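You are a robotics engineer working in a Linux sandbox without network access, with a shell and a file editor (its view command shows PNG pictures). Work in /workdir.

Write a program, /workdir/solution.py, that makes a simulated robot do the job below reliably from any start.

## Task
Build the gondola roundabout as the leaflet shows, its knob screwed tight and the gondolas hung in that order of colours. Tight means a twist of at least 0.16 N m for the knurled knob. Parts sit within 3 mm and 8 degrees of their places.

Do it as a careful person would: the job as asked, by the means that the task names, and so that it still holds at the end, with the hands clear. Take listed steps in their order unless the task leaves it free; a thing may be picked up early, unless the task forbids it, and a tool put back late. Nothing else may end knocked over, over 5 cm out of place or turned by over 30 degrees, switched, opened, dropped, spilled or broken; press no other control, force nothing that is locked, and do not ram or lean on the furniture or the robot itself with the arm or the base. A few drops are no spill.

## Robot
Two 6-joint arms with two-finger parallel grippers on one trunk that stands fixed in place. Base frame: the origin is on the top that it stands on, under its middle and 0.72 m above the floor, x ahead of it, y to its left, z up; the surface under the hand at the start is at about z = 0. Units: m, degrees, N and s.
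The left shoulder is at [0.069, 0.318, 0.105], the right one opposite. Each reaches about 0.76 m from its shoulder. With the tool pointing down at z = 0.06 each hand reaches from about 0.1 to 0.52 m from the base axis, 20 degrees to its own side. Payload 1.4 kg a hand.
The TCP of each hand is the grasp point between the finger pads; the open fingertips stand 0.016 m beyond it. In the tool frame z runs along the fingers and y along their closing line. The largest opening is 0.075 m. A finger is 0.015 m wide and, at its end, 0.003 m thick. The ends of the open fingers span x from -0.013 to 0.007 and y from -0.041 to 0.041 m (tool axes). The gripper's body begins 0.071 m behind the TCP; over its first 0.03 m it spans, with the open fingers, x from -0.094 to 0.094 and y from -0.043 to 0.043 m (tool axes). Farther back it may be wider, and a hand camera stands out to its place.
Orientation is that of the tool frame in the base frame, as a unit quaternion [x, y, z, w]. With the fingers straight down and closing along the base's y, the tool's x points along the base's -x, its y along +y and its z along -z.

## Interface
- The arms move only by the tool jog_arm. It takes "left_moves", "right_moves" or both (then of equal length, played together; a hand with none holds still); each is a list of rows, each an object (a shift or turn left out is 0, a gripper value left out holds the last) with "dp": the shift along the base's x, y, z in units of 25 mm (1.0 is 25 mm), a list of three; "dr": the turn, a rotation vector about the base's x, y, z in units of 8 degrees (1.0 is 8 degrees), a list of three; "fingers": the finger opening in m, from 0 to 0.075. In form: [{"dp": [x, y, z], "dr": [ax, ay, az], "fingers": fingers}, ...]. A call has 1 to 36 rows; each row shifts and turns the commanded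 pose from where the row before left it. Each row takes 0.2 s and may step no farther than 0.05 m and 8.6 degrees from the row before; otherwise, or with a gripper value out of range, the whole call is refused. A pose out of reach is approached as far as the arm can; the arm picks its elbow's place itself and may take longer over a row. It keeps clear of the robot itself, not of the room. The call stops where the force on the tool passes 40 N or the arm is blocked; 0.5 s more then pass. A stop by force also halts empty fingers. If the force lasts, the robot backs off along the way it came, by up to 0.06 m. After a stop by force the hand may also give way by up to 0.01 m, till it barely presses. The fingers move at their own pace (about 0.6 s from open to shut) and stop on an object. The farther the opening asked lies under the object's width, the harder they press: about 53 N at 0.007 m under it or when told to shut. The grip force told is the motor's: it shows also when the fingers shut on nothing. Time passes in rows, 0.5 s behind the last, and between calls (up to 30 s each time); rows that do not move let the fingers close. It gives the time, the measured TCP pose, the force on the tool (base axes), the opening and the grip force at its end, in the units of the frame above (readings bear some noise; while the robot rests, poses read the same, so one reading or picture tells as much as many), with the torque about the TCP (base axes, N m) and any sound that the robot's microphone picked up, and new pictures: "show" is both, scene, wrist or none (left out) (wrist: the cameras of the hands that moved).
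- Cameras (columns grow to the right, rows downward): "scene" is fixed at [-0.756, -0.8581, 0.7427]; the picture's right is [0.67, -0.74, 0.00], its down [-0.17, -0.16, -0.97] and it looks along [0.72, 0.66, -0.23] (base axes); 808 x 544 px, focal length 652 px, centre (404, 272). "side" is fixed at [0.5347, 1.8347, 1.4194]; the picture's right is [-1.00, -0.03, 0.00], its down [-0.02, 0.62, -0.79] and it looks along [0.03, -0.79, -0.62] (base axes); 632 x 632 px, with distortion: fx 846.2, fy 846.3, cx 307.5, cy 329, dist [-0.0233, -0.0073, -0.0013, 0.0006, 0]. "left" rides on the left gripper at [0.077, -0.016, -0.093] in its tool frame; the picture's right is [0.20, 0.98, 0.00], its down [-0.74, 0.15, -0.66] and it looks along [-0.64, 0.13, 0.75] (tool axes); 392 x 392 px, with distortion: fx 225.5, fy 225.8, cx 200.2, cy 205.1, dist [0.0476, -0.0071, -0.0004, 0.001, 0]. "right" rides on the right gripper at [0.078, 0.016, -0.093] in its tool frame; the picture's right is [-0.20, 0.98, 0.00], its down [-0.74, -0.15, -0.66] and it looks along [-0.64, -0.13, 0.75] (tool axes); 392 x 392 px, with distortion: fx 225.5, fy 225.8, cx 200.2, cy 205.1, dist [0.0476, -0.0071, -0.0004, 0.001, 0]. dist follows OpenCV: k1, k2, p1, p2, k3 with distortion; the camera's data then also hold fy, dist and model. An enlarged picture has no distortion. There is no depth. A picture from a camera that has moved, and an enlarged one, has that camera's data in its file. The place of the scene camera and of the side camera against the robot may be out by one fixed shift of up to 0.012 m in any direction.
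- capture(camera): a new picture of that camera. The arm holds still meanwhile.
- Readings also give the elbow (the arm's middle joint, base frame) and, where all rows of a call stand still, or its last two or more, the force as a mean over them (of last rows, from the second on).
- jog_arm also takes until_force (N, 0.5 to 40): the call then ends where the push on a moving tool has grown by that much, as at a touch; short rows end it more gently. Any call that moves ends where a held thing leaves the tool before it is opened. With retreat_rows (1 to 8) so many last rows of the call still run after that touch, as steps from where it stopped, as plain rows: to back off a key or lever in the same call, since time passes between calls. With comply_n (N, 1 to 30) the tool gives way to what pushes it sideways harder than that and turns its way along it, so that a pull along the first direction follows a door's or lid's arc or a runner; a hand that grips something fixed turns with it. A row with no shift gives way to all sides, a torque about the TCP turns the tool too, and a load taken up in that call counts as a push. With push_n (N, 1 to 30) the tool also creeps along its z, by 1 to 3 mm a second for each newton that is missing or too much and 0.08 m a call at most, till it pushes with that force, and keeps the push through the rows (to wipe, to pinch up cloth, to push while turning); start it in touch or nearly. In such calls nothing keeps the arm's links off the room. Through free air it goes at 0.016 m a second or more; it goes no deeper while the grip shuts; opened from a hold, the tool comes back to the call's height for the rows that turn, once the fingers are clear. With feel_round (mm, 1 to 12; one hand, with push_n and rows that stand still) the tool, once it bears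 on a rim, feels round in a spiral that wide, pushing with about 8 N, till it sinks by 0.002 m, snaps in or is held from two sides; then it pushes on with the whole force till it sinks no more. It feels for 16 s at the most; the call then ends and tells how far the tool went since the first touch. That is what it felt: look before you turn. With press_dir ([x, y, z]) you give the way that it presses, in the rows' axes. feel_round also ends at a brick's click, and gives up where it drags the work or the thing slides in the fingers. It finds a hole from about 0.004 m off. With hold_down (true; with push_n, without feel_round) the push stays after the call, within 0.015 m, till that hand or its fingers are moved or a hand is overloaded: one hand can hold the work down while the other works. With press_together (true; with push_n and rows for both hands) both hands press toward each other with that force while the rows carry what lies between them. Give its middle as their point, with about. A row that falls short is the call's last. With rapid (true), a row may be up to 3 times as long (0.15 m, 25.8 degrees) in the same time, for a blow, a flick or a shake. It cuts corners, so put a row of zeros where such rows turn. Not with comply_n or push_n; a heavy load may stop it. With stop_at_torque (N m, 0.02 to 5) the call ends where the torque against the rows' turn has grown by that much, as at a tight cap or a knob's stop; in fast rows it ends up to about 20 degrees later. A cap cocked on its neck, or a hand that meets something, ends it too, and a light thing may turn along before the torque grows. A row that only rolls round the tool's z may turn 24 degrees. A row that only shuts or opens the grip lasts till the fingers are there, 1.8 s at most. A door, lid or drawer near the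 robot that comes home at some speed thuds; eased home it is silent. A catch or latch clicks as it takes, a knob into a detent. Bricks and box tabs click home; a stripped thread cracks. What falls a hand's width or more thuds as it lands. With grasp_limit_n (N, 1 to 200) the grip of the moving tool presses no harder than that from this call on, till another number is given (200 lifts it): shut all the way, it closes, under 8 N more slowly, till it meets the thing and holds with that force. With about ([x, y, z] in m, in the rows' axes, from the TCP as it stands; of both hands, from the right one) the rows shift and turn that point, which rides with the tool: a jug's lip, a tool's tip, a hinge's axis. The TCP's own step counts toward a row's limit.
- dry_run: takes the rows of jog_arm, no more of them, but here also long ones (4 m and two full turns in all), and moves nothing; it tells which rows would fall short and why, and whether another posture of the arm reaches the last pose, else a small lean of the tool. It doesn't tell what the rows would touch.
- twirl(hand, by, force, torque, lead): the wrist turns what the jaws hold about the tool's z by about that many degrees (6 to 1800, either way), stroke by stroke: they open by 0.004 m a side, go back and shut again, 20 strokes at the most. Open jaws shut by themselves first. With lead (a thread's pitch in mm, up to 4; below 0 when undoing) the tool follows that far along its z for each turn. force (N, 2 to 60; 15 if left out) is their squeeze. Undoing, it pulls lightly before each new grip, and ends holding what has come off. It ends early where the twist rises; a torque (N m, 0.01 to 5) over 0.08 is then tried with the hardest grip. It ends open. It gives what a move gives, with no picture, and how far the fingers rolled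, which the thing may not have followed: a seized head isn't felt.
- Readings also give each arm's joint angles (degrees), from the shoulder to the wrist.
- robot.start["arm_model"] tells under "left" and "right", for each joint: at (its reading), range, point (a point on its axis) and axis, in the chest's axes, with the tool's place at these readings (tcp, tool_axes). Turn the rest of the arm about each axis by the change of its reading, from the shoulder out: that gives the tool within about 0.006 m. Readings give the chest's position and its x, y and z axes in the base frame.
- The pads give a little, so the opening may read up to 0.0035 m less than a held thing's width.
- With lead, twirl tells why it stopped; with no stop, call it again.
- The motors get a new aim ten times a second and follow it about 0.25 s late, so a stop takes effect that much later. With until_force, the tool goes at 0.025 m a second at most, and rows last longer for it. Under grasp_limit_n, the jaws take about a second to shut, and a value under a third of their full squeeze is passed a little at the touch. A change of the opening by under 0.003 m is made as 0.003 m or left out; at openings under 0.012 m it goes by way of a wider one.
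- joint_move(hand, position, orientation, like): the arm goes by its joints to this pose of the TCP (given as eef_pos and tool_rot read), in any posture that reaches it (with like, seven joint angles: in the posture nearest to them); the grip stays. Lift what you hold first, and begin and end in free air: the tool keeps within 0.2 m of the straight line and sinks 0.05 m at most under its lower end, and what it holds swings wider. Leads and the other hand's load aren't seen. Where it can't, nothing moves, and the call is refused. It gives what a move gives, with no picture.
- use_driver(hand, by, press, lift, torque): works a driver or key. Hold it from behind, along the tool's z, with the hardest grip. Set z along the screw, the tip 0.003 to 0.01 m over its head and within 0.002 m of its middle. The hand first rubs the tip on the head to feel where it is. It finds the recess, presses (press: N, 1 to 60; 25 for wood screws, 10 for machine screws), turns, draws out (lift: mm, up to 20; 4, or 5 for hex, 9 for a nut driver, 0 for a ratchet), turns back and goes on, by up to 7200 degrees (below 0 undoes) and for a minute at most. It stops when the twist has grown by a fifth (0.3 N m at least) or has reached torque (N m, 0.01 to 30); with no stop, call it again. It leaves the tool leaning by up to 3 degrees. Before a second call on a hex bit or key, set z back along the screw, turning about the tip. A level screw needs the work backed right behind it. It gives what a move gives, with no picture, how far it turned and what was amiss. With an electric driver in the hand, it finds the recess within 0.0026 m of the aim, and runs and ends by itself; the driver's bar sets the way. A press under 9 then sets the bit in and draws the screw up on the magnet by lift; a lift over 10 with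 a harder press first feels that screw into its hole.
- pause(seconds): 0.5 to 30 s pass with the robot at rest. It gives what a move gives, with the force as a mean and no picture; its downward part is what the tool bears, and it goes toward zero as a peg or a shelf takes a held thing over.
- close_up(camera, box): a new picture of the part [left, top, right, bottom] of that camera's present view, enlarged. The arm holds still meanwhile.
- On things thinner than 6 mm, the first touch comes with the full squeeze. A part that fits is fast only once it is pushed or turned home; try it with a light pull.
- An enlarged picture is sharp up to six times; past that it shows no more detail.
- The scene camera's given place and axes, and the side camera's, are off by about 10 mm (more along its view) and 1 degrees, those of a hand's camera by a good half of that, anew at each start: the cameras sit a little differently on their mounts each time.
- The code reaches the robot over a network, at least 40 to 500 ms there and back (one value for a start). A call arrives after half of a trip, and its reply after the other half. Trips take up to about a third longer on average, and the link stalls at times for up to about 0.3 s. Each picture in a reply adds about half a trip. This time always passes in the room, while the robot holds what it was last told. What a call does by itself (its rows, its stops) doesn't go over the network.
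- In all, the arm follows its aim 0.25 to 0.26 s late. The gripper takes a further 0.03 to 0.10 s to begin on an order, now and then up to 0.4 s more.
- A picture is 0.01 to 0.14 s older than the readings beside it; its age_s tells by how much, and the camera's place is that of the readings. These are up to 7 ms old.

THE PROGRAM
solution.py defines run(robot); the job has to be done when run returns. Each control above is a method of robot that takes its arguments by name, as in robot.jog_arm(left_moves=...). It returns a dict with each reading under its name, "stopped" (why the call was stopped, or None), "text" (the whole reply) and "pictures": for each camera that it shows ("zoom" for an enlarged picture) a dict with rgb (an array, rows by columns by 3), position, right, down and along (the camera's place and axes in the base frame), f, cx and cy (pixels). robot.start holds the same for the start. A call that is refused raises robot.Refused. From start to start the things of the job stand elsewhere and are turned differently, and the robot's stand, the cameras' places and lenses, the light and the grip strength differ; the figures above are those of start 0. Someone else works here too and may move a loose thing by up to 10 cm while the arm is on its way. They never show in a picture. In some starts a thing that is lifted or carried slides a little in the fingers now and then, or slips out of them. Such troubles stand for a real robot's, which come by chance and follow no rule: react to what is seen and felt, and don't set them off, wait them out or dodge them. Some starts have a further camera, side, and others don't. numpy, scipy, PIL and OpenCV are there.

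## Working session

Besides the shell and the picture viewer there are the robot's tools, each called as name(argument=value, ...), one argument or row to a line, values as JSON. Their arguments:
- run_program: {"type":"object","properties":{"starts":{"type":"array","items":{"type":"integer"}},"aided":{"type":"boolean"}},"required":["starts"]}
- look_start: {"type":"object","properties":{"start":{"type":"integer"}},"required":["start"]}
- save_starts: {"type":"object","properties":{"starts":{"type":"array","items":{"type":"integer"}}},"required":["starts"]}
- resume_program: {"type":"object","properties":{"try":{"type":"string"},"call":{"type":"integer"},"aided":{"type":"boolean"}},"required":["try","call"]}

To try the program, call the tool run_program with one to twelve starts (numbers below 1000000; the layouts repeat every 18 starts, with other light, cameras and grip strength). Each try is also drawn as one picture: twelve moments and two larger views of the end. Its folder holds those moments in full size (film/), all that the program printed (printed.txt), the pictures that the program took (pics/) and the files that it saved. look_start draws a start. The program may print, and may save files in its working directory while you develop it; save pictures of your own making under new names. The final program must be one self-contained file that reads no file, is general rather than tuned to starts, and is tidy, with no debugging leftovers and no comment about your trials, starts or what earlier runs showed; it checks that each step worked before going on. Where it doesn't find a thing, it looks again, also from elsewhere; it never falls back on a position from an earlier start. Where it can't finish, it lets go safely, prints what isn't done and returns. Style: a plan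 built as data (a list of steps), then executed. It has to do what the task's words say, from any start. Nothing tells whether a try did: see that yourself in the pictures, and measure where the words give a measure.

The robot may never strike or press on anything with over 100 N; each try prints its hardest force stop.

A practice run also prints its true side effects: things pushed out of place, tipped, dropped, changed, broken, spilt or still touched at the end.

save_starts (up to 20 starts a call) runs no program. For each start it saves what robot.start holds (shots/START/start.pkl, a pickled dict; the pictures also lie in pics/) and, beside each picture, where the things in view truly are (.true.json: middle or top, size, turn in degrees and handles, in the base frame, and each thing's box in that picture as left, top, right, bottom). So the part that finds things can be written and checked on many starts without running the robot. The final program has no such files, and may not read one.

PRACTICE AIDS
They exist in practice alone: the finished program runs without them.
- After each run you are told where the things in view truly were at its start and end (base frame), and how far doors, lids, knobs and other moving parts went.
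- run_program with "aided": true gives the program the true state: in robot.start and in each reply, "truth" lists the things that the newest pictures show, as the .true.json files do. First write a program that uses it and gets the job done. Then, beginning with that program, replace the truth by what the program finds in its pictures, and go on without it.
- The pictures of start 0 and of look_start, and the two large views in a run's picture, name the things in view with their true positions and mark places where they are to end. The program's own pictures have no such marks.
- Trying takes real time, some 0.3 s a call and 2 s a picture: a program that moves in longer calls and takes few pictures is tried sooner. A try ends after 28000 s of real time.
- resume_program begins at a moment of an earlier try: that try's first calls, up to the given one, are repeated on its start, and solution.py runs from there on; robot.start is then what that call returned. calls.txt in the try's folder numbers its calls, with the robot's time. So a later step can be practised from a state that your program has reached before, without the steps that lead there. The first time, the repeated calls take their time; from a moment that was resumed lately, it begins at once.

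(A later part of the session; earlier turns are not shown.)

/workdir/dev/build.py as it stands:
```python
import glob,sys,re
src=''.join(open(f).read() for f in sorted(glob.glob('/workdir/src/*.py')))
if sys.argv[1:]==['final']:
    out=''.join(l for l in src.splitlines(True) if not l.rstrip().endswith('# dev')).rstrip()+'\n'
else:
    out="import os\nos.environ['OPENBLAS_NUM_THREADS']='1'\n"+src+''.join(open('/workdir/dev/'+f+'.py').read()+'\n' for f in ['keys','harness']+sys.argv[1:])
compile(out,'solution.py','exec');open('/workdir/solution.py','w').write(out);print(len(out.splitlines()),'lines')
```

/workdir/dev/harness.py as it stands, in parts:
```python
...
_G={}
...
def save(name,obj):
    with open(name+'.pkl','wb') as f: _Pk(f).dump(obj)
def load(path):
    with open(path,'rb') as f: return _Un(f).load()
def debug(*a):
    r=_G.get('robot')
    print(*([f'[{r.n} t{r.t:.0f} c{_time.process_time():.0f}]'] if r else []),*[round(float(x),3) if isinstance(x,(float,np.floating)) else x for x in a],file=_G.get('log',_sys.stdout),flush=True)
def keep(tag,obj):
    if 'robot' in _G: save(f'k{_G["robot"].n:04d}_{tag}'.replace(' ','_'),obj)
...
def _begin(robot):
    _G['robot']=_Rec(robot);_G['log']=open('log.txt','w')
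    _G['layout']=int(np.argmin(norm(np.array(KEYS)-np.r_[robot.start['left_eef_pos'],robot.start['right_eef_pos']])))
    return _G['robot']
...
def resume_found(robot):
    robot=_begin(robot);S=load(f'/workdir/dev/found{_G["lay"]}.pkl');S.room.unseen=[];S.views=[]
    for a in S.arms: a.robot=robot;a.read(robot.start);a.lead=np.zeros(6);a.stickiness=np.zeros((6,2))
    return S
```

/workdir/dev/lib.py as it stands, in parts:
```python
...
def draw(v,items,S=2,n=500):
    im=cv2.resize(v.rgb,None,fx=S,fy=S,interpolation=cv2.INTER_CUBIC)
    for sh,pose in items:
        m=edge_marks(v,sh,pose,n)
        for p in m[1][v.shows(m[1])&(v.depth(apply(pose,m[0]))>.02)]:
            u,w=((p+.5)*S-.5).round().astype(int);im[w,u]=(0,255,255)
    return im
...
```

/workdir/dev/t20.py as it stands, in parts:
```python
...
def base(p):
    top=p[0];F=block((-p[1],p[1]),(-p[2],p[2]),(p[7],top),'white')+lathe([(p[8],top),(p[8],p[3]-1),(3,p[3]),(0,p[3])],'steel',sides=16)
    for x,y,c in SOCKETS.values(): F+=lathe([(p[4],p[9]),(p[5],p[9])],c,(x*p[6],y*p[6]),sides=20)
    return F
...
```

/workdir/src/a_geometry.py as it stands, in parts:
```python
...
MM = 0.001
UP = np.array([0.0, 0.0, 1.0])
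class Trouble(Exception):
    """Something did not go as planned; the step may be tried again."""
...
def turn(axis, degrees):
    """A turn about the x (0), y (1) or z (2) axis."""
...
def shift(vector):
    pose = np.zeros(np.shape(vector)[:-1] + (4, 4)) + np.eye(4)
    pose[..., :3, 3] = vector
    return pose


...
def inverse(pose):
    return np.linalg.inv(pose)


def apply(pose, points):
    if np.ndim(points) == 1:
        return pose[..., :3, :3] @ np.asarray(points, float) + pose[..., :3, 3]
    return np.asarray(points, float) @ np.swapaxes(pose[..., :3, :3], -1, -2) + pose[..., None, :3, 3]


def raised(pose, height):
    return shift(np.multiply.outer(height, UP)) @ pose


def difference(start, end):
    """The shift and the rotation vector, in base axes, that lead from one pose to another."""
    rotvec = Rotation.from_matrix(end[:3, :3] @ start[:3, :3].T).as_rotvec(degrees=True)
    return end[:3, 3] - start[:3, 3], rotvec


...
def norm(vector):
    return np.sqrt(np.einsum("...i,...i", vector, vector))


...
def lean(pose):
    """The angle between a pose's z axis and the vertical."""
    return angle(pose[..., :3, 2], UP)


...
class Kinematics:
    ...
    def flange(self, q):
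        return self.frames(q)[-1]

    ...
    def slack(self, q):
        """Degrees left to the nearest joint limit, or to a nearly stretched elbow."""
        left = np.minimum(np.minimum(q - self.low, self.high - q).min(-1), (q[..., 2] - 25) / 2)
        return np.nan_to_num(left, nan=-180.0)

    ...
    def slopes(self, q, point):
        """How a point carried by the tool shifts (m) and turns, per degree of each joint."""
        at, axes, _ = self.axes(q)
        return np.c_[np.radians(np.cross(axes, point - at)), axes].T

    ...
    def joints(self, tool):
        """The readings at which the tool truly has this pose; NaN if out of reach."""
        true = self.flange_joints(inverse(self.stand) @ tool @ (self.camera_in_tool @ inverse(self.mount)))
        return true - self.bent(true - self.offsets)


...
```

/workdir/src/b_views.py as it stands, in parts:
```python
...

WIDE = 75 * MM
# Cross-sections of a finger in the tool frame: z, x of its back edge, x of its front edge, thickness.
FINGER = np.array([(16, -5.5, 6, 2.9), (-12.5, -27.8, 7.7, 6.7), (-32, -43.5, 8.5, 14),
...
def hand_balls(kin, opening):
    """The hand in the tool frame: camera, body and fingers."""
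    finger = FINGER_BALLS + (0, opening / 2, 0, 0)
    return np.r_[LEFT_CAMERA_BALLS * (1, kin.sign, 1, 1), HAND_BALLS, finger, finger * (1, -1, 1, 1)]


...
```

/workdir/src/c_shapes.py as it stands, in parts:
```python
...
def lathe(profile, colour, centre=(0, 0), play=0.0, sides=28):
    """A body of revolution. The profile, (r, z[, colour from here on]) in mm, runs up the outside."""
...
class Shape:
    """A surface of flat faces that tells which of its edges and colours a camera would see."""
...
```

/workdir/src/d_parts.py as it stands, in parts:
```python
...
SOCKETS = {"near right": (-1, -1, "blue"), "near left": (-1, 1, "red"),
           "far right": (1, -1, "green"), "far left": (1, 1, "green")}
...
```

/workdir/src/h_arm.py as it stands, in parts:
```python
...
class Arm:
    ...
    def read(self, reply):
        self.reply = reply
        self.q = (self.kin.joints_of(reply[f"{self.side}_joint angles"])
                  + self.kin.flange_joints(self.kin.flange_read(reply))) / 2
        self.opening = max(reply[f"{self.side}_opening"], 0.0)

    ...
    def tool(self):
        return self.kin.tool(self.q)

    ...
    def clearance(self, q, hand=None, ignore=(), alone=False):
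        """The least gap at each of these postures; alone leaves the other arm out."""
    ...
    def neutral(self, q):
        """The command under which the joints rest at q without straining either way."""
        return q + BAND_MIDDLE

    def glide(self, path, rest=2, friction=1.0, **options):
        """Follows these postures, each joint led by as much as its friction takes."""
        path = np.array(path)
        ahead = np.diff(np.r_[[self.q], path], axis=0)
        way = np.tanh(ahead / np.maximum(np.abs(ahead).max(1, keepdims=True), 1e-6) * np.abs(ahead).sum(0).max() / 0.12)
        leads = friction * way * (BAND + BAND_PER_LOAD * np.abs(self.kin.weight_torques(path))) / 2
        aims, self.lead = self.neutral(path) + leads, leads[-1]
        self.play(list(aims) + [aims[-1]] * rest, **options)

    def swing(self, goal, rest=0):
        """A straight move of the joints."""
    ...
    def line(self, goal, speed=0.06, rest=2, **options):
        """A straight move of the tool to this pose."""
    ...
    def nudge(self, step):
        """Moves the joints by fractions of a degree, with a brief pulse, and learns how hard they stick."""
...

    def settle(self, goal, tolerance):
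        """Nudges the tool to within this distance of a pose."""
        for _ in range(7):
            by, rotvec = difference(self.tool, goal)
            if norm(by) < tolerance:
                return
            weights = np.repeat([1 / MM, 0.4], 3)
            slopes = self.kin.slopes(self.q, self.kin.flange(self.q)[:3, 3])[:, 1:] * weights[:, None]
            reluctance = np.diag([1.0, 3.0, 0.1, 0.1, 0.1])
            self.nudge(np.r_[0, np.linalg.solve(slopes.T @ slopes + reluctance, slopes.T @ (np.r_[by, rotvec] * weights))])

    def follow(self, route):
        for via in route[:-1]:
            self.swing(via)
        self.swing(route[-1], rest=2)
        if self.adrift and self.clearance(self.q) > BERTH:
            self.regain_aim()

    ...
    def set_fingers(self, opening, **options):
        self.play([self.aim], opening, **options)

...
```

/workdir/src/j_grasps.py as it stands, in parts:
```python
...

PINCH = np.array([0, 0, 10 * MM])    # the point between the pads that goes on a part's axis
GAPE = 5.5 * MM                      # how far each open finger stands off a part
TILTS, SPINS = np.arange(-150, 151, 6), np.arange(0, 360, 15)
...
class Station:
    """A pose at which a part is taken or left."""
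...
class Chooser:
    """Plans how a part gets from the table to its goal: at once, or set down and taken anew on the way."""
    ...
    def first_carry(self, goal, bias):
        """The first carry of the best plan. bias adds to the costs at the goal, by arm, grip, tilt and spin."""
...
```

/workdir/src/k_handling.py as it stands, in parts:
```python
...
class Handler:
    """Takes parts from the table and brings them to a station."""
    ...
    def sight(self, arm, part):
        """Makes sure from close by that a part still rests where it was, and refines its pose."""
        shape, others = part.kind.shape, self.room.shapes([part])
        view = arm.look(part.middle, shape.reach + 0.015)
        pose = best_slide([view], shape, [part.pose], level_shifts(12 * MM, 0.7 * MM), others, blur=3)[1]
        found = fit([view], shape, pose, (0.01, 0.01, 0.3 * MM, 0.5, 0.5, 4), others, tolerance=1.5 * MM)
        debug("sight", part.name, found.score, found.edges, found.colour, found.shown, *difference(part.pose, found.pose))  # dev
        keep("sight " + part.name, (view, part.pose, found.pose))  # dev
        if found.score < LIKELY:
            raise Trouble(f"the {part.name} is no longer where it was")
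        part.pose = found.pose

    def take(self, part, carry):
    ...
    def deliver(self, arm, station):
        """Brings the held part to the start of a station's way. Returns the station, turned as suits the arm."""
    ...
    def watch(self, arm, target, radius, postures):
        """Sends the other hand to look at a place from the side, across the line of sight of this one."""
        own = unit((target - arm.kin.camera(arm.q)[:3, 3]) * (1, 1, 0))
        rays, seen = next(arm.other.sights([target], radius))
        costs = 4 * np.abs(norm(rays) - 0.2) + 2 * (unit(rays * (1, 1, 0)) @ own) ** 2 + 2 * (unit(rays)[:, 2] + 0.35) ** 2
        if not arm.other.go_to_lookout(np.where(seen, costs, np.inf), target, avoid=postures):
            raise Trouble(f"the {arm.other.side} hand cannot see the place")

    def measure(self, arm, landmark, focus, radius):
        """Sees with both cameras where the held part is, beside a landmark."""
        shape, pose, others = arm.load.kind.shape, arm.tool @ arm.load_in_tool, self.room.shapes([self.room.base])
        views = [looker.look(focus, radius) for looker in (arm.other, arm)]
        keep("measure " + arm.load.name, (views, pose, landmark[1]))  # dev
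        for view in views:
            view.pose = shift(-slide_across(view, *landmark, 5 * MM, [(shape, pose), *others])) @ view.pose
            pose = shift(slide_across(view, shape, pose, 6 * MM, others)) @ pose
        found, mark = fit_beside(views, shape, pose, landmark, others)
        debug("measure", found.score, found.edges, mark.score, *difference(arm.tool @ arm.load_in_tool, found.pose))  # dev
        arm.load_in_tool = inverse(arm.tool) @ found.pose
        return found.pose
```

resume_program(
  try="017_start12",
  call=100,
)

```text
start 12: the program ran to its end; ended at 406 s after 18 calls; force stops 0; side effects: lift flag blue is still touched; picture: runs/020_start12/film.png
truly, at the start (base frame, m): roundabout base middle [0.31, 0.145, 0.098], turned -90.0 degrees; toy fir middle [0.444, 0.513, 0.044], turned -42.0 degrees; toy fir middle [0.457, 0.295, 0.044], turned 53.0 degrees; red slalom flag middle [0.415, 0.364, 0.041], turned -90.0 degrees; blue slalom flag middle [0.415, 0.296, 0.041], turned -90.0 degrees; station house middle [0.202, 0.514, 0.024], turned 62.0 degrees; station roof middle [0.23, 0.39, 0.02], turned -90.0 degrees; long mast sleeve middle [0.23, 0.305, 0.027], turned -90.0 degrees; short mast sleeve middle [0.226, -0.288, 0.021], turned 174.0 degrees; lift wheel middle [0.277, -0.434, 0.021], turned -137.0 degrees; red gondola middle [0.315, 0.313, 0.046], turned 24.0 degrees; yellow gondola middle [0.305, -0.18, 0.046], turned -90.0 degrees; blue gondola middle [0.338, 0.491, 0.046], turned 42.0 degrees; green gondola middle [0.282, -0.131, 0.046], turned 89.0 degrees; orange gondola middle [0.308, 0.43, 0.046], turned 111.0 degrees; purple gondola middle [0.374, 0.288, 0.046], turned -151.0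 degrees
truly, at the end (base frame, m): roundabout base middle [0.31, 0.145, 0.098], turned -90.0 degrees; toy fir middle [0.444, 0.513, 0.044], turned -42.0 degrees; toy fir middle [0.457, 0.295, 0.044], turned 53.0 degrees; red slalom flag middle [0.415, 0.364, 0.041], turned -90.0 degrees; blue slalom flag middle [0.233, 0.069, 0.07], turned -90.0 degrees; station house middle [0.202, 0.514, 0.024], turned 62.0 degrees; station roof middle [0.23, 0.39, 0.02], turned -90.0 degrees; long mast sleeve middle [0.23, 0.305, 0.027], turned -90.0 degrees; short mast sleeve middle [0.226, -0.288, 0.021], turned 174.0 degrees; lift wheel middle [0.277, -0.434, 0.021], turned -137.0 degrees; red gondola middle [0.315, 0.313, 0.046], turned 24.0 degrees; yellow gondola middle [0.305, -0.18, 0.046], turned -90.0 degrees; blue gondola middle [0.338, 0.491, 0.046], turned 41.0 degrees; green gondola middle [0.282, -0.131, 0.046], turned 89.0 degrees; orange gondola middle [0.308, 0.43, 0.046], turned 110.0 degrees; purple gondola middle [0.374, 0.288, 0.046], turned -151.0 degrees
```

```bash
cd /workdir; cat runs/020_start12/log.txt; ls runs/020_start12
```

```text
[0 t0 c1] carry blue flag left grip 0 tilt 18 cost 1.645 0.822 goal
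[3 t372 c1] sight blue flag 0.885 0.885 1.0 0.96 [ 0.002 -0.    -0.   ] [ 0.47  -0.796  0.481]
[4 t376 c1] down [0.001 0.001 0.002] [-0.344 -0.185  0.077]
[6 t379 c1] settled [ 0.001 -0.     0.   ] [-0.579 -0.019 -0.037]
[7 t379 c2] sight blue flag 0.704 0.795 0.846 0.693 [ 0.001 -0.     0.   ] [-0.045 -0.08  -0.589]
[8 t381 c2] gripped 0.025 0.026 49.8 [ 0.001 -0.     0.   ] [-0.569  0.031 -0.093]
[16 t402 c3] measure 0.842 0.895 0.546 [-0.003  0.    -0.   ] [-0.037  1.617  0.76 ]
[16 t402 c3] rel [0.    0.002 0.02 ] [0.23  1.574 0.849]
[18 t402 c3] measure 0.835 0.892 0.542 [-0.  0.  0.] [-0.018  0.059 -0.108]
[18 t402 c3] rel [0.    0.002 0.02 ] [0.215 1.633 0.741]
calls.txt
film
film.png
k0003_sight_blue_flag.pkl
k0007_sight_blue_flag.pkl
k0016_measure_blue_flag.pkl
k0018_measure_blue_flag.pkl
log.txt
pics
printed.txt
solution.py
state.pkl
```

```bash
cd /workdir; cat >> dev/harness.py <<'EOF'
def dmm(a,b):
    by,rot=difference(a,b);return '%s mm %s deg'%(np.round(by/MM,2).tolist(),np.round(rot,2).tolist())
EOF
sed -i -E '/# dev$/ s/\*difference\(/dmm(/' src/k_handling.py; cat dev/mont.py; cd dev; cat > t23.py <<'EOF'
from lib import *
H=load('../runs/020_start12/state.pkl');arm=H.arms[0]
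views,pose,lm=load('../runs/020_start12/k0018_measure_blue_flag.pkl')
ring=Shape(lathe([(12.95,0.2),(4.5,0.2)],'blue'))
ims=[draw(v,[(arm.load.kind.shape,pose),(ring,lm)],1) for v in views]
for k in ('k0003','k0007'):
    v,p0,p1=load(f'../runs/020_start12/{k}_sight_blue_flag.pkl');ims.append(draw(v,[(arm.load.kind.shape,p1)],1))
print([i.shape for i in ims])
cv2.imwrite('m.png',np.vstack([np.hstack([cv2.resize(i,(600,600)) for i in ims[k:k+2]]) for k in (0,2)])[...,::-1])
EOF
python t23.py
```

```text
import sys
from PIL import Image, ImageDraw
def mont(files,out,cols=None,scale=1.0,label=True):
    ims=[Image.open(f).convert('RGB') if isinstance(f,str) else Image.fromarray(f) for f in files]
    ims=[m.resize((int(m.width*scale),int(m.height*scale)),Image.LANCZOS) for m in ims]
    cols=cols or min(len(ims),4)
    W=max(m.width for m in ims);H=max(m.height for m in ims)
    o=Image.new('RGB',(W*cols,H*((len(ims)+cols-1)//cols)))
    for i,m in enumerate(ims):
        if label and isinstance(files[i],str): ImageDraw.Draw(m).text((3,3),files[i].split('/')[-1][:-4],fill=(255,255,0))
        o.paste(m,((i%cols)*W,(i//cols)*H))
    o.save(out)
if __name__=='__main__':
    mont(sys.argv[3:],'/workdir/dev/m.png',int(sys.argv[1]),float(sys.argv[2]))
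[(392, 392, 3), (392, 392, 3), (392, 392, 3), (392, 392, 3)]
```

View /workdir/dev/m.png

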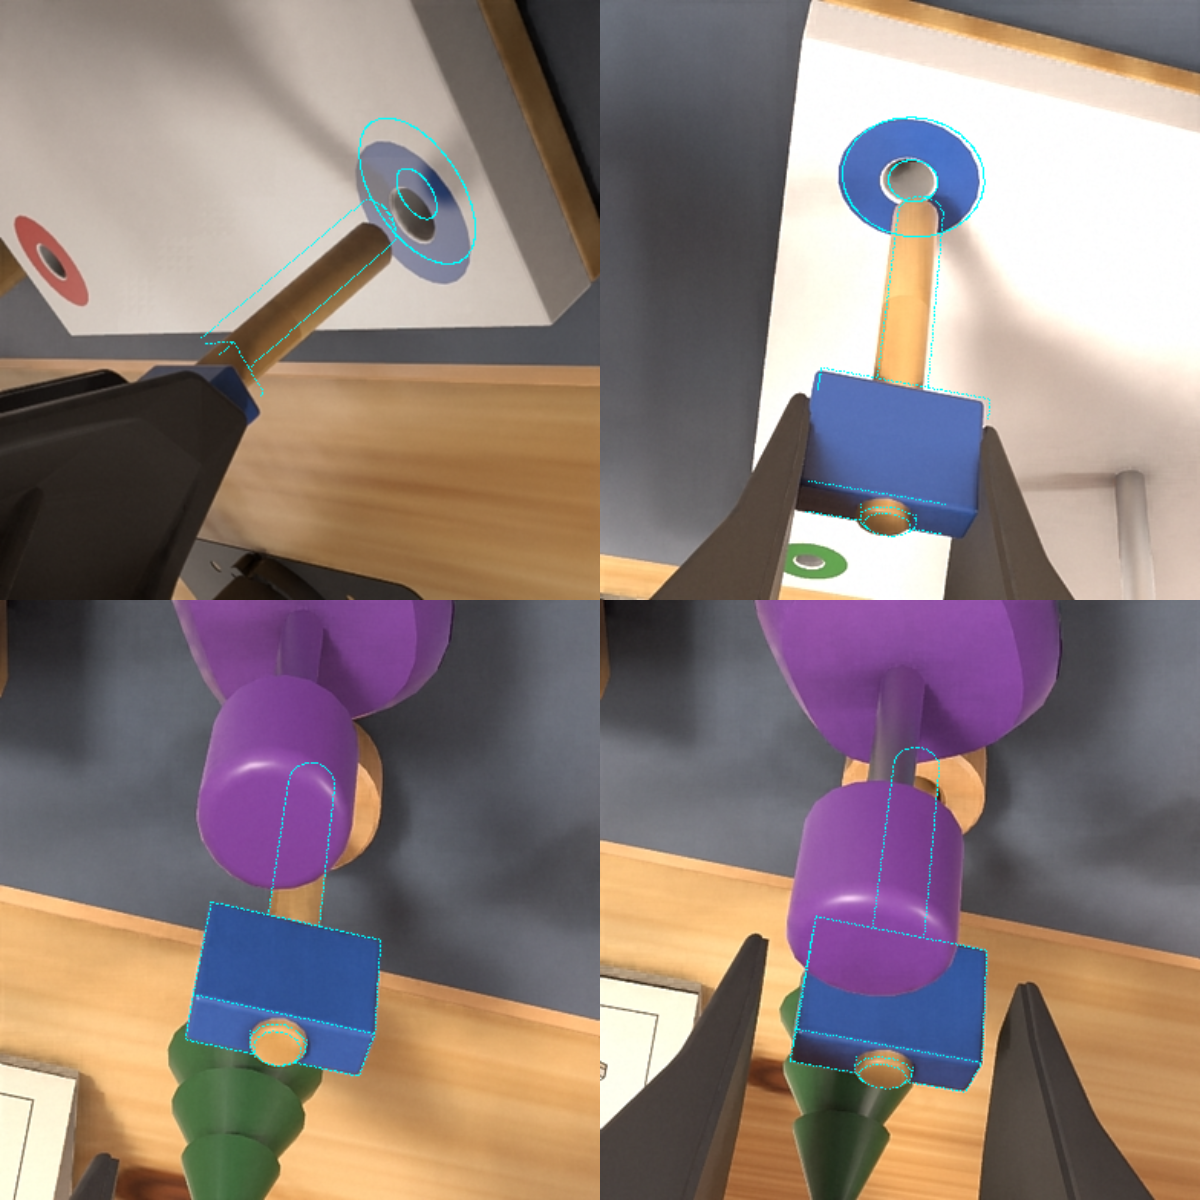

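```bash
cd /workdir; cat >> dev/harness.py <<'EOF'
def resume_state(robot,path):
    robot=_begin(robot);H=load(path)
    for a in H.arms: a.robot=robot;a.read(robot.start)
    return H
EOF
cat > dev/x6.py <<'EOF'
def tip_slopes(arm):
    return arm.kin.slopes(arm.q,(arm.kin.flange(arm.q)@arm.load_in_tool)[:3,3])
def miss_of(arm,target):
    tip=(arm.tool@arm.load_in_tool)[:3,3];J=tip_slopes(arm);fall=J[:3,1]/J[2,1]
    return (target-tip-fall*(target-tip)[2])[:2],(J[:3]-np.outer(fall,J[2]))[:2],J
def align(arm,target,tol):
    for i in range(8):
        miss,A,J=miss_of(arm,target)
        if norm(miss)<tol: break
        W=np.array([0,0,0,1,.3,2.5]);A=A*W
        arm.nudge(W*(np.linalg.pinv(A)@miss))
    return i
def run(robot):
    H=resume_state(robot,'/workdir/runs/020_start12/state.pkl');room=H.room;arm=H.arms[0]
    try:
        seat=room.base.pose@shift(np.array([-78,-78,9])*MM);mouth=apply(seat,UP*.012)
        ring=Shape(lathe([(12.95,0.2),(5.3,0.2,'white'),(4.35,0.2)],'blue'));lm=(ring,shift(mouth))
        p=arm.tool@arm.load_in_tool;seat=min([seat,seat@turn(2,180)],key=lambda s:norm(difference(s,p)[1]))
        M=lambda:H.measure(arm,lm,mouth+UP*.02,.04)
        for off in [(0,0),(.7,0),(0,.7),(-1.1,0),(0,-1.1),(1.5,0),(0,1.5),(0,-2.2)]:
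            T=mouth+np.array([*off,0])*MM
            arm.line(shift(T-mouth)@raised(seat,.016)@inverse(arm.load_in_tool),.02)
            for k in range(4):
                p=M();n=align(arm,T,.25*MM)
                if n==0:break
                debug('nudges',n)
            miss,A,J=miss_of(arm,mouth);debug('OFFSET',off,'predicted',-miss/MM,dmm(seat,p),'F',arm.reply['left_contact_force'])
            dq=np.zeros(6);dq[1]=(mouth[2]-.005-p[2,3])/J[2,1];q0=arm.q
            arm.glide(arm.q+np.outer(np.linspace(0,1,6)[1:],dq),3,1.5)
            p=M();debug('   ->',dmm(seat,p),arm.q-q0,'F',arm.reply['left_contact_force'])
    except Exception: debug(_tb.format_exc())
    save('state',H)
EOF
python dev/build.py x6
```

```text
1976 lines
```

resume_program(
  try="020_start12",
  call=118,
)

```text
start 12: the program ran to its end; ended at 619 s after 152 calls; force stops 0; side effects: lift flag blue is still touched; picture: runs/021_start12/film.png
truly, at the start (base frame, m): roundabout base middle [0.31, 0.145, 0.098], turned -90.0 degrees; toy fir middle [0.444, 0.513, 0.044], turned -42.0 degrees; toy fir middle [0.457, 0.295, 0.044], turned 53.0 degrees; red slalom flag middle [0.415, 0.364, 0.041], turned -90.0 degrees; blue slalom flag middle [0.415, 0.296, 0.041], turned -90.0 degrees; station house middle [0.202, 0.514, 0.024], turned 62.0 degrees; station roof middle [0.23, 0.39, 0.02], turned -90.0 degrees; long mast sleeve middle [0.23, 0.305, 0.027], turned -90.0 degrees; short mast sleeve middle [0.226, -0.288, 0.021], turned 174.0 degrees; lift wheel middle [0.277, -0.434, 0.021], turned -137.0 degrees; red gondola middle [0.315, 0.313, 0.046], turned 24.0 degrees; yellow gondola middle [0.305, -0.18, 0.046], turned -90.0 degrees; blue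 gondola middle [0.338, 0.491, 0.046], turned 42.0 degrees; green gondola middle [0.282, -0.131, 0.046], turned 89.0 degrees; orange gondola middle [0.308, 0.43, 0.046], turned 111.0 degrees; purple gondola middle [0.374, 0.288, 0.046], turned -151.0 degrees
truly, at the end (base frame, m): roundabout base middle [0.31, 0.145, 0.098], turned -90.0 degrees; toy fir middle [0.444, 0.513, 0.044], turned -42.0 degrees; toy fir middle [0.457, 0.295, 0.044], turned 53.0 degrees; red slalom flag middle [0.415, 0.364, 0.041], turned -90.0 degrees; blue slalom flag middle [0.232, 0.067, 0.061], turned -80.0 degrees; station house middle [0.202, 0.514, 0.024], turned 62.0 degrees; station roof middle [0.23, 0.39, 0.02], turned -90.0 degrees; long mast sleeve middle [0.23, 0.305, 0.027], turned -90.0 degrees; short mast sleeve middle [0.226, -0.288, 0.021], turned 174.0 degrees; lift wheel middle [0.277, -0.434, 0.021], turned -137.0 degrees; red gondola middle [0.315, 0.313, 0.046], turned 24.0 degrees; yellow gondola middle [0.305, -0.18, 0.046], turned -90.0 degrees; blue gondola middle [0.338, 0.491, 0.046], turned 42.0 degrees; green gondola middle [0.282, -0.131, 0.046], turned 89.0 degrees; orange gondola middle [0.308, 0.43, 0.046], turned 111.0 degrees; purple gondola middle [0.374, 0.288, 0.046], turned -151.0 degrees
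```

```bash
cd /workdir; tail -3 runs/020_start12/calls.txt; cat runs/021_start12/log.txt
```

```text
116 403.2 s close_up
117 404.3 s close_up
118 405.0 s close_up
[3 t407 c1] measure 0.846 0.896 0.549 [-0.15, -0.66, -0.02] mm [-0.1, -0.11, -0.18] deg
[7 t415 c1] nudges 4
[9 t415 c2] measure 0.845 0.898 0.553 [-0.26, 0.02, -0.01] mm [0.04, 0.03, -0.06] deg
[9 t415 c2] OFFSET (0, 0) predicted [-0.103 -0.086] [0.32, -0.66, 14.57] mm [-0.01, 0.26, -1.34] deg F [0.6, -0.1, -0.1]
[12 t420 c2] measure 0.789 0.867 0.574 [-1.04, -0.76, 0.39] mm [0.09, 0.11, 0.12] deg
[12 t420 c2]    -> [-0.38, 0.26, 10.26] mm [0.87, 0.94, -1.0] deg [ 0.24   0.996 -0.007 -0.01  -0.004  0.021] F [-0.5, 0.6, 0.8]
[15 t424 c2] measure 0.858 0.916 0.561 [0.41, 0.13, -0.42] mm [-0.15, -0.05, 0.22] deg
[20 t434 c2] nudges 5
[22 t434 c3] measure 0.85 0.91 0.561 [-0.38, -0.1, 0.1] mm [-0.02, -0.01, -0.01] deg
[27 t443 c3] nudges 5
[29 t443 c3] measure 0.859 0.919 0.557 [-0.19, -0.54, 0.15] mm [-0.06, -0.02, 0.02] deg
[31 t448 c3] nudges 2
[33 t448 c4] measure 0.842 0.907 0.564 [0.2, 0.19, -0.02] mm [0.03, -0.09, 0.06] deg
[33 t448 c4] OFFSET (0.7, 0) predicted [0.848 0.167] [1.46, -0.67, 15.84] mm [-0.22, -0.11, -0.56] deg F [0.2, -0.2, -0.3]
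[36 t453 c4] measure 0.825 0.899 0.56 [0.24, 0.22, 0.13] mm [0.02, 0.11, -0.23] deg
[36 t453 c4]    -> [0.74, 0.36, 11.1] mm [0.61, 0.57, -0.77] deg [-0.073  0.996  0.027 -0.009  0.022 -0.088] F [-1.9, -0.2, 1.8]
[39 t457 c4] measure 0.858 0.916 0.562 [0.18, 0.17, -0.16] mm [-0.08, 0.03, 0.24] deg
[43 t465 c4] nudges 4
[45 t465 c5] measure 0.86 0.911 0.56 [-0.08, 0.05, -0.05] mm [0.03, -0.03, -0.03] deg
[45 t465 c5] OFFSET (0, 0.7) predicted [-0.029  0.732] [0.64, -0.19, 16.24] mm [-0.47, -0.04, 0.04] deg F [0.3, 0.0, 0.1]
[48 t469 c5] measure 0.787 0.85 0.589 [-0.22, -0.37, 0.03] mm [-0.04, 0.37, -0.39] deg
[48 t469 c5]    -> [-0.11, 0.69, 10.44] mm [0.47, 0.96, -0.32] deg [ 0.017  1.205  0.028 -0.055  0.045 -0.001] F [0.9, 0.0, 1.6]
[51 t473 c6] measure 0.849 0.903 0.554 [0.78, 0.96, -0.18] mm [-0.04, -0.34, 0.14] deg
[55 t482 c6] nudges 4
[57 t482 c6] measure 0.838 0.902 0.552 [-0.14, -0.42, 0.05] mm [0.01, -0.02, 0.21] deg
[58 t485 c6] nudges 1
[60 t485 c7] measure 0.835 0.895 0.548 [-0.01, -0.04, 0.0] mm [-0.04, -0.02, -0.03] deg
[60 t485 c7] OFFSET (-1.1, 0) predicted [-1.079 -0.009] [-0.51, -0.8, 15.54] mm [-0.68, 0.07, 1.76] deg F [1.4, 0.4, 0.7]
[63 t489 c7] measure 0.772 0.848 0.556 [0.06, -0.05, 0.75] mm [0.05, -0.3, 0.01] deg
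[63 t489 c7]    -> [-0.56, 0.27, 9.99] mm [0.43, 0.33, 1.76] deg [ 0.01   1.318  0.024 -0.157  0.108  0.055] F [-0.6, 0.5, 0.0]
[66 t493 c8] measure 0.828 0.893 0.559 [-0.38, -0.13, -0.94] mm [0.04, 0.46, -0.02] deg
[68 t498 c8] nudges 2
[70 t498 c8] measure 0.812 0.876 0.595 [-0.09, -0.1, 0.07] mm [-0.05, 0.0, -0.03] deg
[71 t502 c8] nudges 1
[73 t502 c9] measure 0.804 0.866 0.59 [0.01, -0.11, -0.03] mm [-0.03, -0.04, -0.04] deg
[73 t502 c9] OFFSET (0, -1.1) predicted [ 0.02  -1.296] [0.01, -1.24, 11.73] mm [-0.16, 0.51, 0.98] deg F [0.3, -0.3, 0.2]
[76 t506 c9] measure 0.706 0.766 0.557 [-0.05, -0.1, 0.53] mm [0.0, 0.02, 0.6] deg
[76 t506 c9]    -> [-0.65, 0.2, 7.99] mm [0.68, 0.93, 1.6] deg [-0.051  0.834  0.067  0.036  0.159 -0.038] F [0.5, 0.6, 0.4]
[79 t510 c9] measure 0.825 0.894 0.56 [-0.59, -0.28, -0.58] mm [0.01, -0.06, -0.47] deg
[83 t519 c9] nudges 4
[85 t519 c10] measure 0.843 0.902 0.567 [0.17, -0.01, 0.28] mm [-0.03, -0.06, -0.13] deg
[85 t519 c10] OFFSET (1.5, 0) predicted [1.48  0.109] [1.59, -0.02, 12.52] mm [0.26, -0.03, -0.84] deg F [-0.4, 0.2, -0.3]
[88 t523 c10] measure 0.734 0.797 0.567 [-0.09, 0.07, 0.3] mm [0.07, -0.01, -0.08] deg
[88 t523 c10]    -> [0.31, 0.7, 9.08] mm [0.91, 0.56, -1.0] deg [ 0.001  0.762  0.017  0.023 -0.165  0.056] F [-0.6, -0.1, 1.5]
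[91 t527 c11] measure 0.849 0.907 0.558 [-0.1, -0.15, -0.36] mm [-0.08, -0.02, 0.17] deg
[95 t535 c11] nudges 4
[97 t535 c11] measure 0.866 0.91 0.554 [0.41, 0.13, 0.16] mm [-0.05, -0.0, 0.11] deg
[103 t547 c12] nudges 6
[105 t547 c12] measure 0.875 0.923 0.55 [-0.18, -0.05, 0.02] mm [-0.04, 0.03, 0.0] deg
[105 t547 c12] OFFSET (0, 1.5) predicted [0.039 1.441] [0.64, 0.62, 15.71] mm [-0.4, 0.01, 0.45] deg F [0.4, -1.4, 0.5]
[108 t552 c13] measure 0.754 0.819 0.572 [0.16, -0.06, 0.18] mm [0.09, -0.04, 0.38] deg
[108 t552 c13]    -> [0.33, 0.69, 8.84] mm [0.62, 0.75, 0.85] deg [ 0.015  1.489  0.017 -0.29  -0.1   -0.012] F [-0.1, 0.3, 0.4]
[111 t556 c13] measure 0.805 0.87 0.598 [0.55, 1.03, -1.08] mm [0.02, 0.38, -0.65] deg
[119 t570 c13] nudges 7
[121 t570 c14] measure 0.797 0.883 0.57 [-0.16, -0.18, 0.88] mm [0.03, -0.37, 0.35] deg
[129 t585 c14] nudges 7
[131 t585 c14] measure 0.805 0.874 0.581 [0.36, 0.16, 0.07] mm [-0.06, 0.08, -0.21] deg
[139 t600 c15] nudges 7
[141 t600 c15] measure 0.798 0.857 0.565 [0.13, 0.16, 0.05] mm [0.05, -0.13, -0.06] deg
[149 t614 c15] nudges 7
[149 t614 c15] OFFSET (0, -2.2) predicted [-0.652 -1.048] [-0.58, -0.54, 10.63] mm [-0.64, 0.38, 6.92] deg F [1.1, 0.7, 0.6]
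[152 t617 c15] measure 0.746 0.801 0.557 [-0.77, -0.85, 0.42] mm [0.04, -0.18, 0.06] deg
[152 t617 c15]    -> [-0.62, -0.55, 10.21] mm [-0.9, 0.29, 10.77] deg [ 0.295  0.114  0.045 -0.052 -0.032  0.069] F [0.4, 0.1, 0.5]
```

```bash
cd /workdir
python - <<'EOF'
import re
p='/workdir/src/h_arm.py';s=open(p).read()
old=s[s.index('    def settle(self'):s.index('    def follow(self')]
new='''    def settle(self, goal, tolerance, point=PINCH, height=1.0):
        """Nudges a point of the tool to within this distance of where the goal pose has it; height weighs its z."""
        weights = np.array([1 / MM, 1 / MM, height / MM, 0.4, 0.4, 0.4])
        for _ in range(6):
            miss = np.concatenate(difference(self.tool @ shift(point), goal @ shift(point))) * weights
            if norm(miss[:3]) < tolerance / MM:
                return
            slopes = self.kin.slopes(self.q, apply(self.kin.flange(self.q), point))[:, 1:] * weights[:, None]
            reluctance = np.diag([3.0, 6.0, 0.1, 0.1, 0.1])
            self.nudge(np.r_[0, np.linalg.solve(slopes.T @ slopes + reluctance, slopes.T @ miss)])

'''
s=s.replace(old,new)
s=s.replace('''        aims, self.lead = self.neutral(path) + leads, leads[-1]
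''','''        aims, self.lead = self.neutral(path) + leads, leads[-1]
        if np.abs(path[:, 0] - self.q[0]).max() < 0.06:
            aims[:, 0], self.lead[0] = self.aim[0], 0.0    # the yaw joint has backlash, so it is left alone
''')
open(p,'w').write(s)
p='/workdir/src/j_grasps.py';s=open(p).read()
line='PINCH = np.array([0, 0, 10 * MM])    # the point between the pads that goes on a part\'s axis\n'
s=s.replace(line,'');open(p,'w').write(s)
p='/workdir/src/a_geometry.py';s=open(p).read()
s=s.replace('WIDE = 75 * MM\n','WIDE = 75 * MM\n'+line);open(p,'w').write(s)
EOF
cat > src/l_steps.py <<'EOF'
# ---------------------------------------------------------------- the steps

MAST_TIP = Shape(lathe([(4, -50), (4, -1), (3, 0), (0, 0)], "steel", sides=16))


@dataclass
class Step:
    """Fits one part. seat is its pose in the base's frame."""
    name: str
    seat: np.ndarray


class Insertion:
    pass


def line_up(handler, arm, pose, mouth, landmark, radius):
    """Brings the held part's foot just over the mouth of a socket or the tip of the mast."""
    over = shift(mouth + UP * 4 * MM - pose[:3, 3]) @ pose
    for attempt in range(7):
        seen = handler.measure(arm, landmark, mouth + UP * 0.015, radius)
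        by, rotvec = difference(seen, over)
        debug("  miss", dmm(over, seen))  # dev
        if norm(by[:2]) < 0.8 * MM and abs(by[2]) < 3 * MM and lean(seen) < 2.5:
            return
        goal = over @ inverse(arm.load_in_tool)
        if norm(by) > 3 * MM or lean(seen) > 2:
            arm.line(goal, 0.025)
        arm.settle(goal, 0.5 * MM, arm.load_in_tool[:3, 3], 0.25)
    raise Trouble(f"the {arm.load.name} could not be lined up")


EOF
cat > dev/x7.py <<'EOF'
def F(arm): return arm.reply[arm.side+'_contact_force'],arm.reply[arm.side+'_torque']
def do(H,name,seat,mouth,lm,way,at=None):
    room=H.room;part=room.things[name];goal=Station(seat if at is None else at,way)
    bias=np.zeros((2,1,1,1));bias[1]+=10
    c=Chooser(room,H.arms,part).first_carry(goal,bias);arm=c.arm
    H.take(part,c);goal=H.deliver(arm,goal)
    H.watch(arm,mouth+UP*.01,.05,arm.kin.joints(shift(goal.way)@goal.pose@inverse(arm.load_in_tool)))
    line_up(H,arm,goal.pose,mouth,lm,.045)
    z=(arm.tool@arm.load_in_tool)[2,3]
    arm.line(raised(arm.tool,mouth[2]-.006-z),.015)
    p=H.measure(arm,lm,mouth+UP*.015,.045);debug('entered',(p[:3,3]-mouth)/MM,lean(p),*F(arm))
    depths=np.arange(0,p[2,3]-seat[2,3]+.001,.001)
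    q=arm.kin.joints(raised(arm.tool,-depths));gap=arm.clearance(q,hand_balls(arm.kin,arm.opening+.006),alone=True)
    ok=np.cumprod((gap>2*MM)&(arm.kin.slack(q)>1)).astype(bool);d=depths[ok][-1]
    debug('depth',d,'drop',depths[-1]-d)
    P=goal.pose.copy();P[2,3]=p[2,3]-d
    arm.line(P@inverse(arm.load_in_tool),.03);debug('low',dmm(P,arm.tool@arm.load_in_tool),*F(arm))
    top=shift(goal.way[0])@goal.pose@inverse(arm.load_in_tool)
    arm.set_fingers(arm.opening+2*GAPE);arm.load=None;P[2,3]=seat[2,3];part.pose=P;part.fitted=True
    debug('released',[ (k,v) for k,v in arm.reply.items() if 'sound' in k or 'hear' in k])
    arm.line(top,.05);debug([ (k,v) for k,v in arm.reply.items() if 'sound' in k or 'hear' in k])
    keep('done '+name,H)
def run(robot):
    _G['lay']=12;S=resume_found(robot);H=Handler(S);room=S.room;B=room.base.pose;_G['robot'].n=100
    try:
        for n,k in (('blue flag','near right'),('fir 1','far right')):
            x,y,col=SOCKETS[k];seat=B@shift(np.array([x*78,y*78,9])*MM);mouth=apply(seat,UP*.012)
            do(H,n,seat,mouth,(Shape(lathe([(12.95,0.2),(5.3,0.2,'white'),(4.35,-.8)],col)),shift(mouth)),np.outer([.028,.015,0],UP))
        for n,z in (('house',21),('roof',51),('long sleeve',73),('short sleeve',109),('ring',133),('wheel',142)):
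            zz=max(z,142);mouth=apply(B,UP*.178)
            do(H,n,B@shift(UP*z*MM),mouth,(MAST_TIP,shift(mouth)),np.outer([.192-zz*MM,.178-zz*MM,0],UP),B@shift(UP*zz*MM))
    except Exception: debug(_tb.format_exc())
    keep('end',H)
EOF
sed -i 's/slide_across(view, \*landmark, 5 \* MM/slide_across(view, *landmark, 8 * MM/' src/k_handling.py
python dev/build.py x7
```

```text
2010 lines
```

resume_program(
  try="017_start12",
  call=100,
)

```text
start 12: the program crashed; ended at 367 s after 0 calls; force stops 0; side effects: none; picture: runs/022_start12/film.png
truly, at the start (base frame, m): roundabout base middle [0.31, 0.145, 0.098], turned -90.0 degrees; toy fir middle [0.444, 0.513, 0.044], turned -42.0 degrees; toy fir middle [0.457, 0.295, 0.044], turned 53.0 degrees; red slalom flag middle [0.415, 0.364, 0.041], turned -90.0 degrees; blue slalom flag middle [0.415, 0.296, 0.041], turned -90.0 degrees; station house middle [0.202, 0.514, 0.024], turned 62.0 degrees; station roof middle [0.23, 0.39, 0.02], turned -90.0 degrees; long mast sleeve middle [0.23, 0.305, 0.027], turned -90.0 degrees; short mast sleeve middle [0.226, -0.288, 0.021], turned 174.0 degrees; lift wheel middle [0.277, -0.434, 0.021], turned -137.0 degrees; red gondola middle [0.315, 0.313, 0.046], turned 24.0 degrees; yellow gondola middle [0.305, -0.18, 0.046], turned -90.0 degrees; blue gondola middle [0.338, 0.491, 0.046], turned 42.0 degrees; green gondola middle [0.282, -0.131, 0.046], turned 89.0 degrees; orange gondola middle [0.308, 0.43, 0.046], turned 111.0 degrees; purple gondola middle [0.374, 0.288, 0.046], turned -151.0 degrees
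truly, at the end (base frame, m): roundabout base middle [0.31, 0.145, 0.098], turned -90.0 degrees; toy fir middle [0.444, 0.513, 0.044], turned -42.0 degrees; toy fir middle [0.457, 0.295, 0.044], turned 53.0 degrees; red slalom flag middle [0.415, 0.364, 0.041], turned -90.0 degrees; blue slalom flag middle [0.415, 0.296, 0.041], turned -90.0 degrees; station house middle [0.202, 0.514, 0.024], turned 62.0 degrees; station roof middle [0.23, 0.39, 0.02], turned -90.0 degrees; long mast sleeve middle [0.23, 0.305, 0.027], turned -90.0 degrees; short mast sleeve middle [0.226, -0.288, 0.021], turned 174.0 degrees; lift wheel middle [0.277, -0.434, 0.021], turned -137.0 degrees; red gondola middle [0.315, 0.313, 0.046], turned 24.0 degrees; yellow gondola middle [0.305, -0.18, 0.046], turned -90.0 degrees; blue gondola middle [0.338, 0.491, 0.046], turned 42.0 degrees; green gondola middle [0.282, -0.131, 0.046], turned 89.0 degrees; orange gondola middle [0.308, 0.43, 0.046], turned 111.0 degrees; purple gondola middle [0.374, 0.288, 0.046], turned -151.0 degrees
Traceback (most recent call last):
  File "solution.py", line 1311, in <module>
    class Arm:
  File "solution.py", line 1464, in Arm
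    def settle(self, goal, tolerance, point=PINCH, height=1.0):
                                            ^^^^^
NameError: name 'PINCH' is not defined
```

```bash
cd /workdir; cat runs/022_start12/log.txt | cut -c1-170
```

```text
cat: runs/022_start12/log.txt: No such file or directory
```

```bash
cd /workdir; grep -n "^WIDE" src/*; sed -i "s|^WIDE = 75 \* MM|WIDE = 75 * MM\nPINCH = np.array([0, 0, 10 * MM])    # the point between the pads that goes on a part's axis|" src/b_views.py
cat > dev/build.py <<'EOF'
import glob,sys,re,dis,builtins,types
src=''.join(open(f).read() for f in sorted(glob.glob('/workdir/src/*.py')))
if sys.argv[1:]==['final']:
    out=''.join(l for l in src.splitlines(True) if not l.rstrip().endswith('# dev')).rstrip()+'\n'
else:
    out="import os\nos.environ['OPENBLAS_NUM_THREADS']='1'\n"+src+''.join(open('/workdir/dev/'+f+'.py').read()+'\n' for f in ['keys','harness']+sys.argv[1:])
code=compile(out,'solution.py','exec');G={'__name__':'__main__'};exec(code,G)
def walk(c):
    for i in dis.get_instructions(c):
        if i.opname=='LOAD_GLOBAL' and i.argval not in G and not hasattr(builtins,i.argval): print('UNDEFINED',i.argval,'in',c.co_name)
    for k in c.co_consts:
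        if isinstance(k,types.CodeType): walk(k)
walk(code)
open('/workdir/solution.py','w').write(out);print(len(out.splitlines()),'lines')
EOF
python dev/build.py x7
```

```text
src/b_views.py:3:WIDE = 75 * MM
2011 lines
```

resume_program(
  try="017_start12",
  call=100,
)

```text
start 12: the program ran to its end; ended at 946 s after 292 calls; force stops 0; side effects: none; picture: runs/023_start12/film.png
truly, at the start (base frame, m): roundabout base middle [0.31, 0.145, 0.098], turned -90.0 degrees; toy fir middle [0.444, 0.513, 0.044], turned -42.0 degrees; toy fir middle [0.457, 0.295, 0.044], turned 53.0 degrees; red slalom flag middle [0.415, 0.364, 0.041], turned -90.0 degrees; blue slalom flag middle [0.415, 0.296, 0.041], turned -90.0 degrees; station house middle [0.202, 0.514, 0.024], turned 62.0 degrees; station roof middle [0.23, 0.39, 0.02], turned -90.0 degrees; long mast sleeve middle [0.23, 0.305, 0.027], turned -90.0 degrees; short mast sleeve middle [0.226, -0.288, 0.021], turned 174.0 degrees; lift wheel middle [0.277, -0.434, 0.021], turned -137.0 degrees; red gondola middle [0.315, 0.313, 0.046], turned 24.0 degrees; yellow gondola middle [0.305, -0.18, 0.046], turned -90.0 degrees; blue gondola middle [0.338, 0.491, 0.046], turned 42.0 degrees; green gondola middle [0.282, -0.131, 0.046], turned 89.0 degrees; orange gondola middle [0.308, 0.43, 0.046], turned 111.0 degrees; purple gondola middle [0.374, 0.288, 0.046], turned -151.0 degrees
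truly, at the end (base frame, m): roundabout base middle [0.31, 0.145, 0.098], turned -90.0 degrees; toy fir middle [0.389, 0.067, 0.054], turned -106.0 degrees; toy fir middle [0.457, 0.295, 0.044], turned 53.0 degrees; red slalom flag middle [0.415, 0.364, 0.041], turned -90.0 degrees; blue slalom flag middle [0.232, 0.067, 0.051], turned -90.0 degrees; station house middle [0.31, 0.145, 0.046], turned -30.0 degrees; station roof middle [0.309, 0.145, 0.072], turned -176.0 degrees; long mast sleeve middle [0.31, 0.146, 0.101], turned -164.0 degrees; short mast sleeve middle [0.31, 0.146, 0.131], turned -140.0 degrees; bearing ring middle [0.31, 0.146, 0.147], turned -161.0 degrees; lift wheel middle [0.31, 0.145, 0.164], turned -60.0 degrees; red gondola middle [0.315, 0.313, 0.046], turned 24.0 degrees; yellow gondola middle [0.305, -0.18, 0.046], turned -90.0 degrees; blue gondola middle [0.338, 0.491, 0.046], turned 42.0 degrees; green gondola middle [0.282, -0.131, 0.046], turned 89.0 degrees; orange gondola middle [0.308, 0.43, 0.046], turned 111.0 degrees
```

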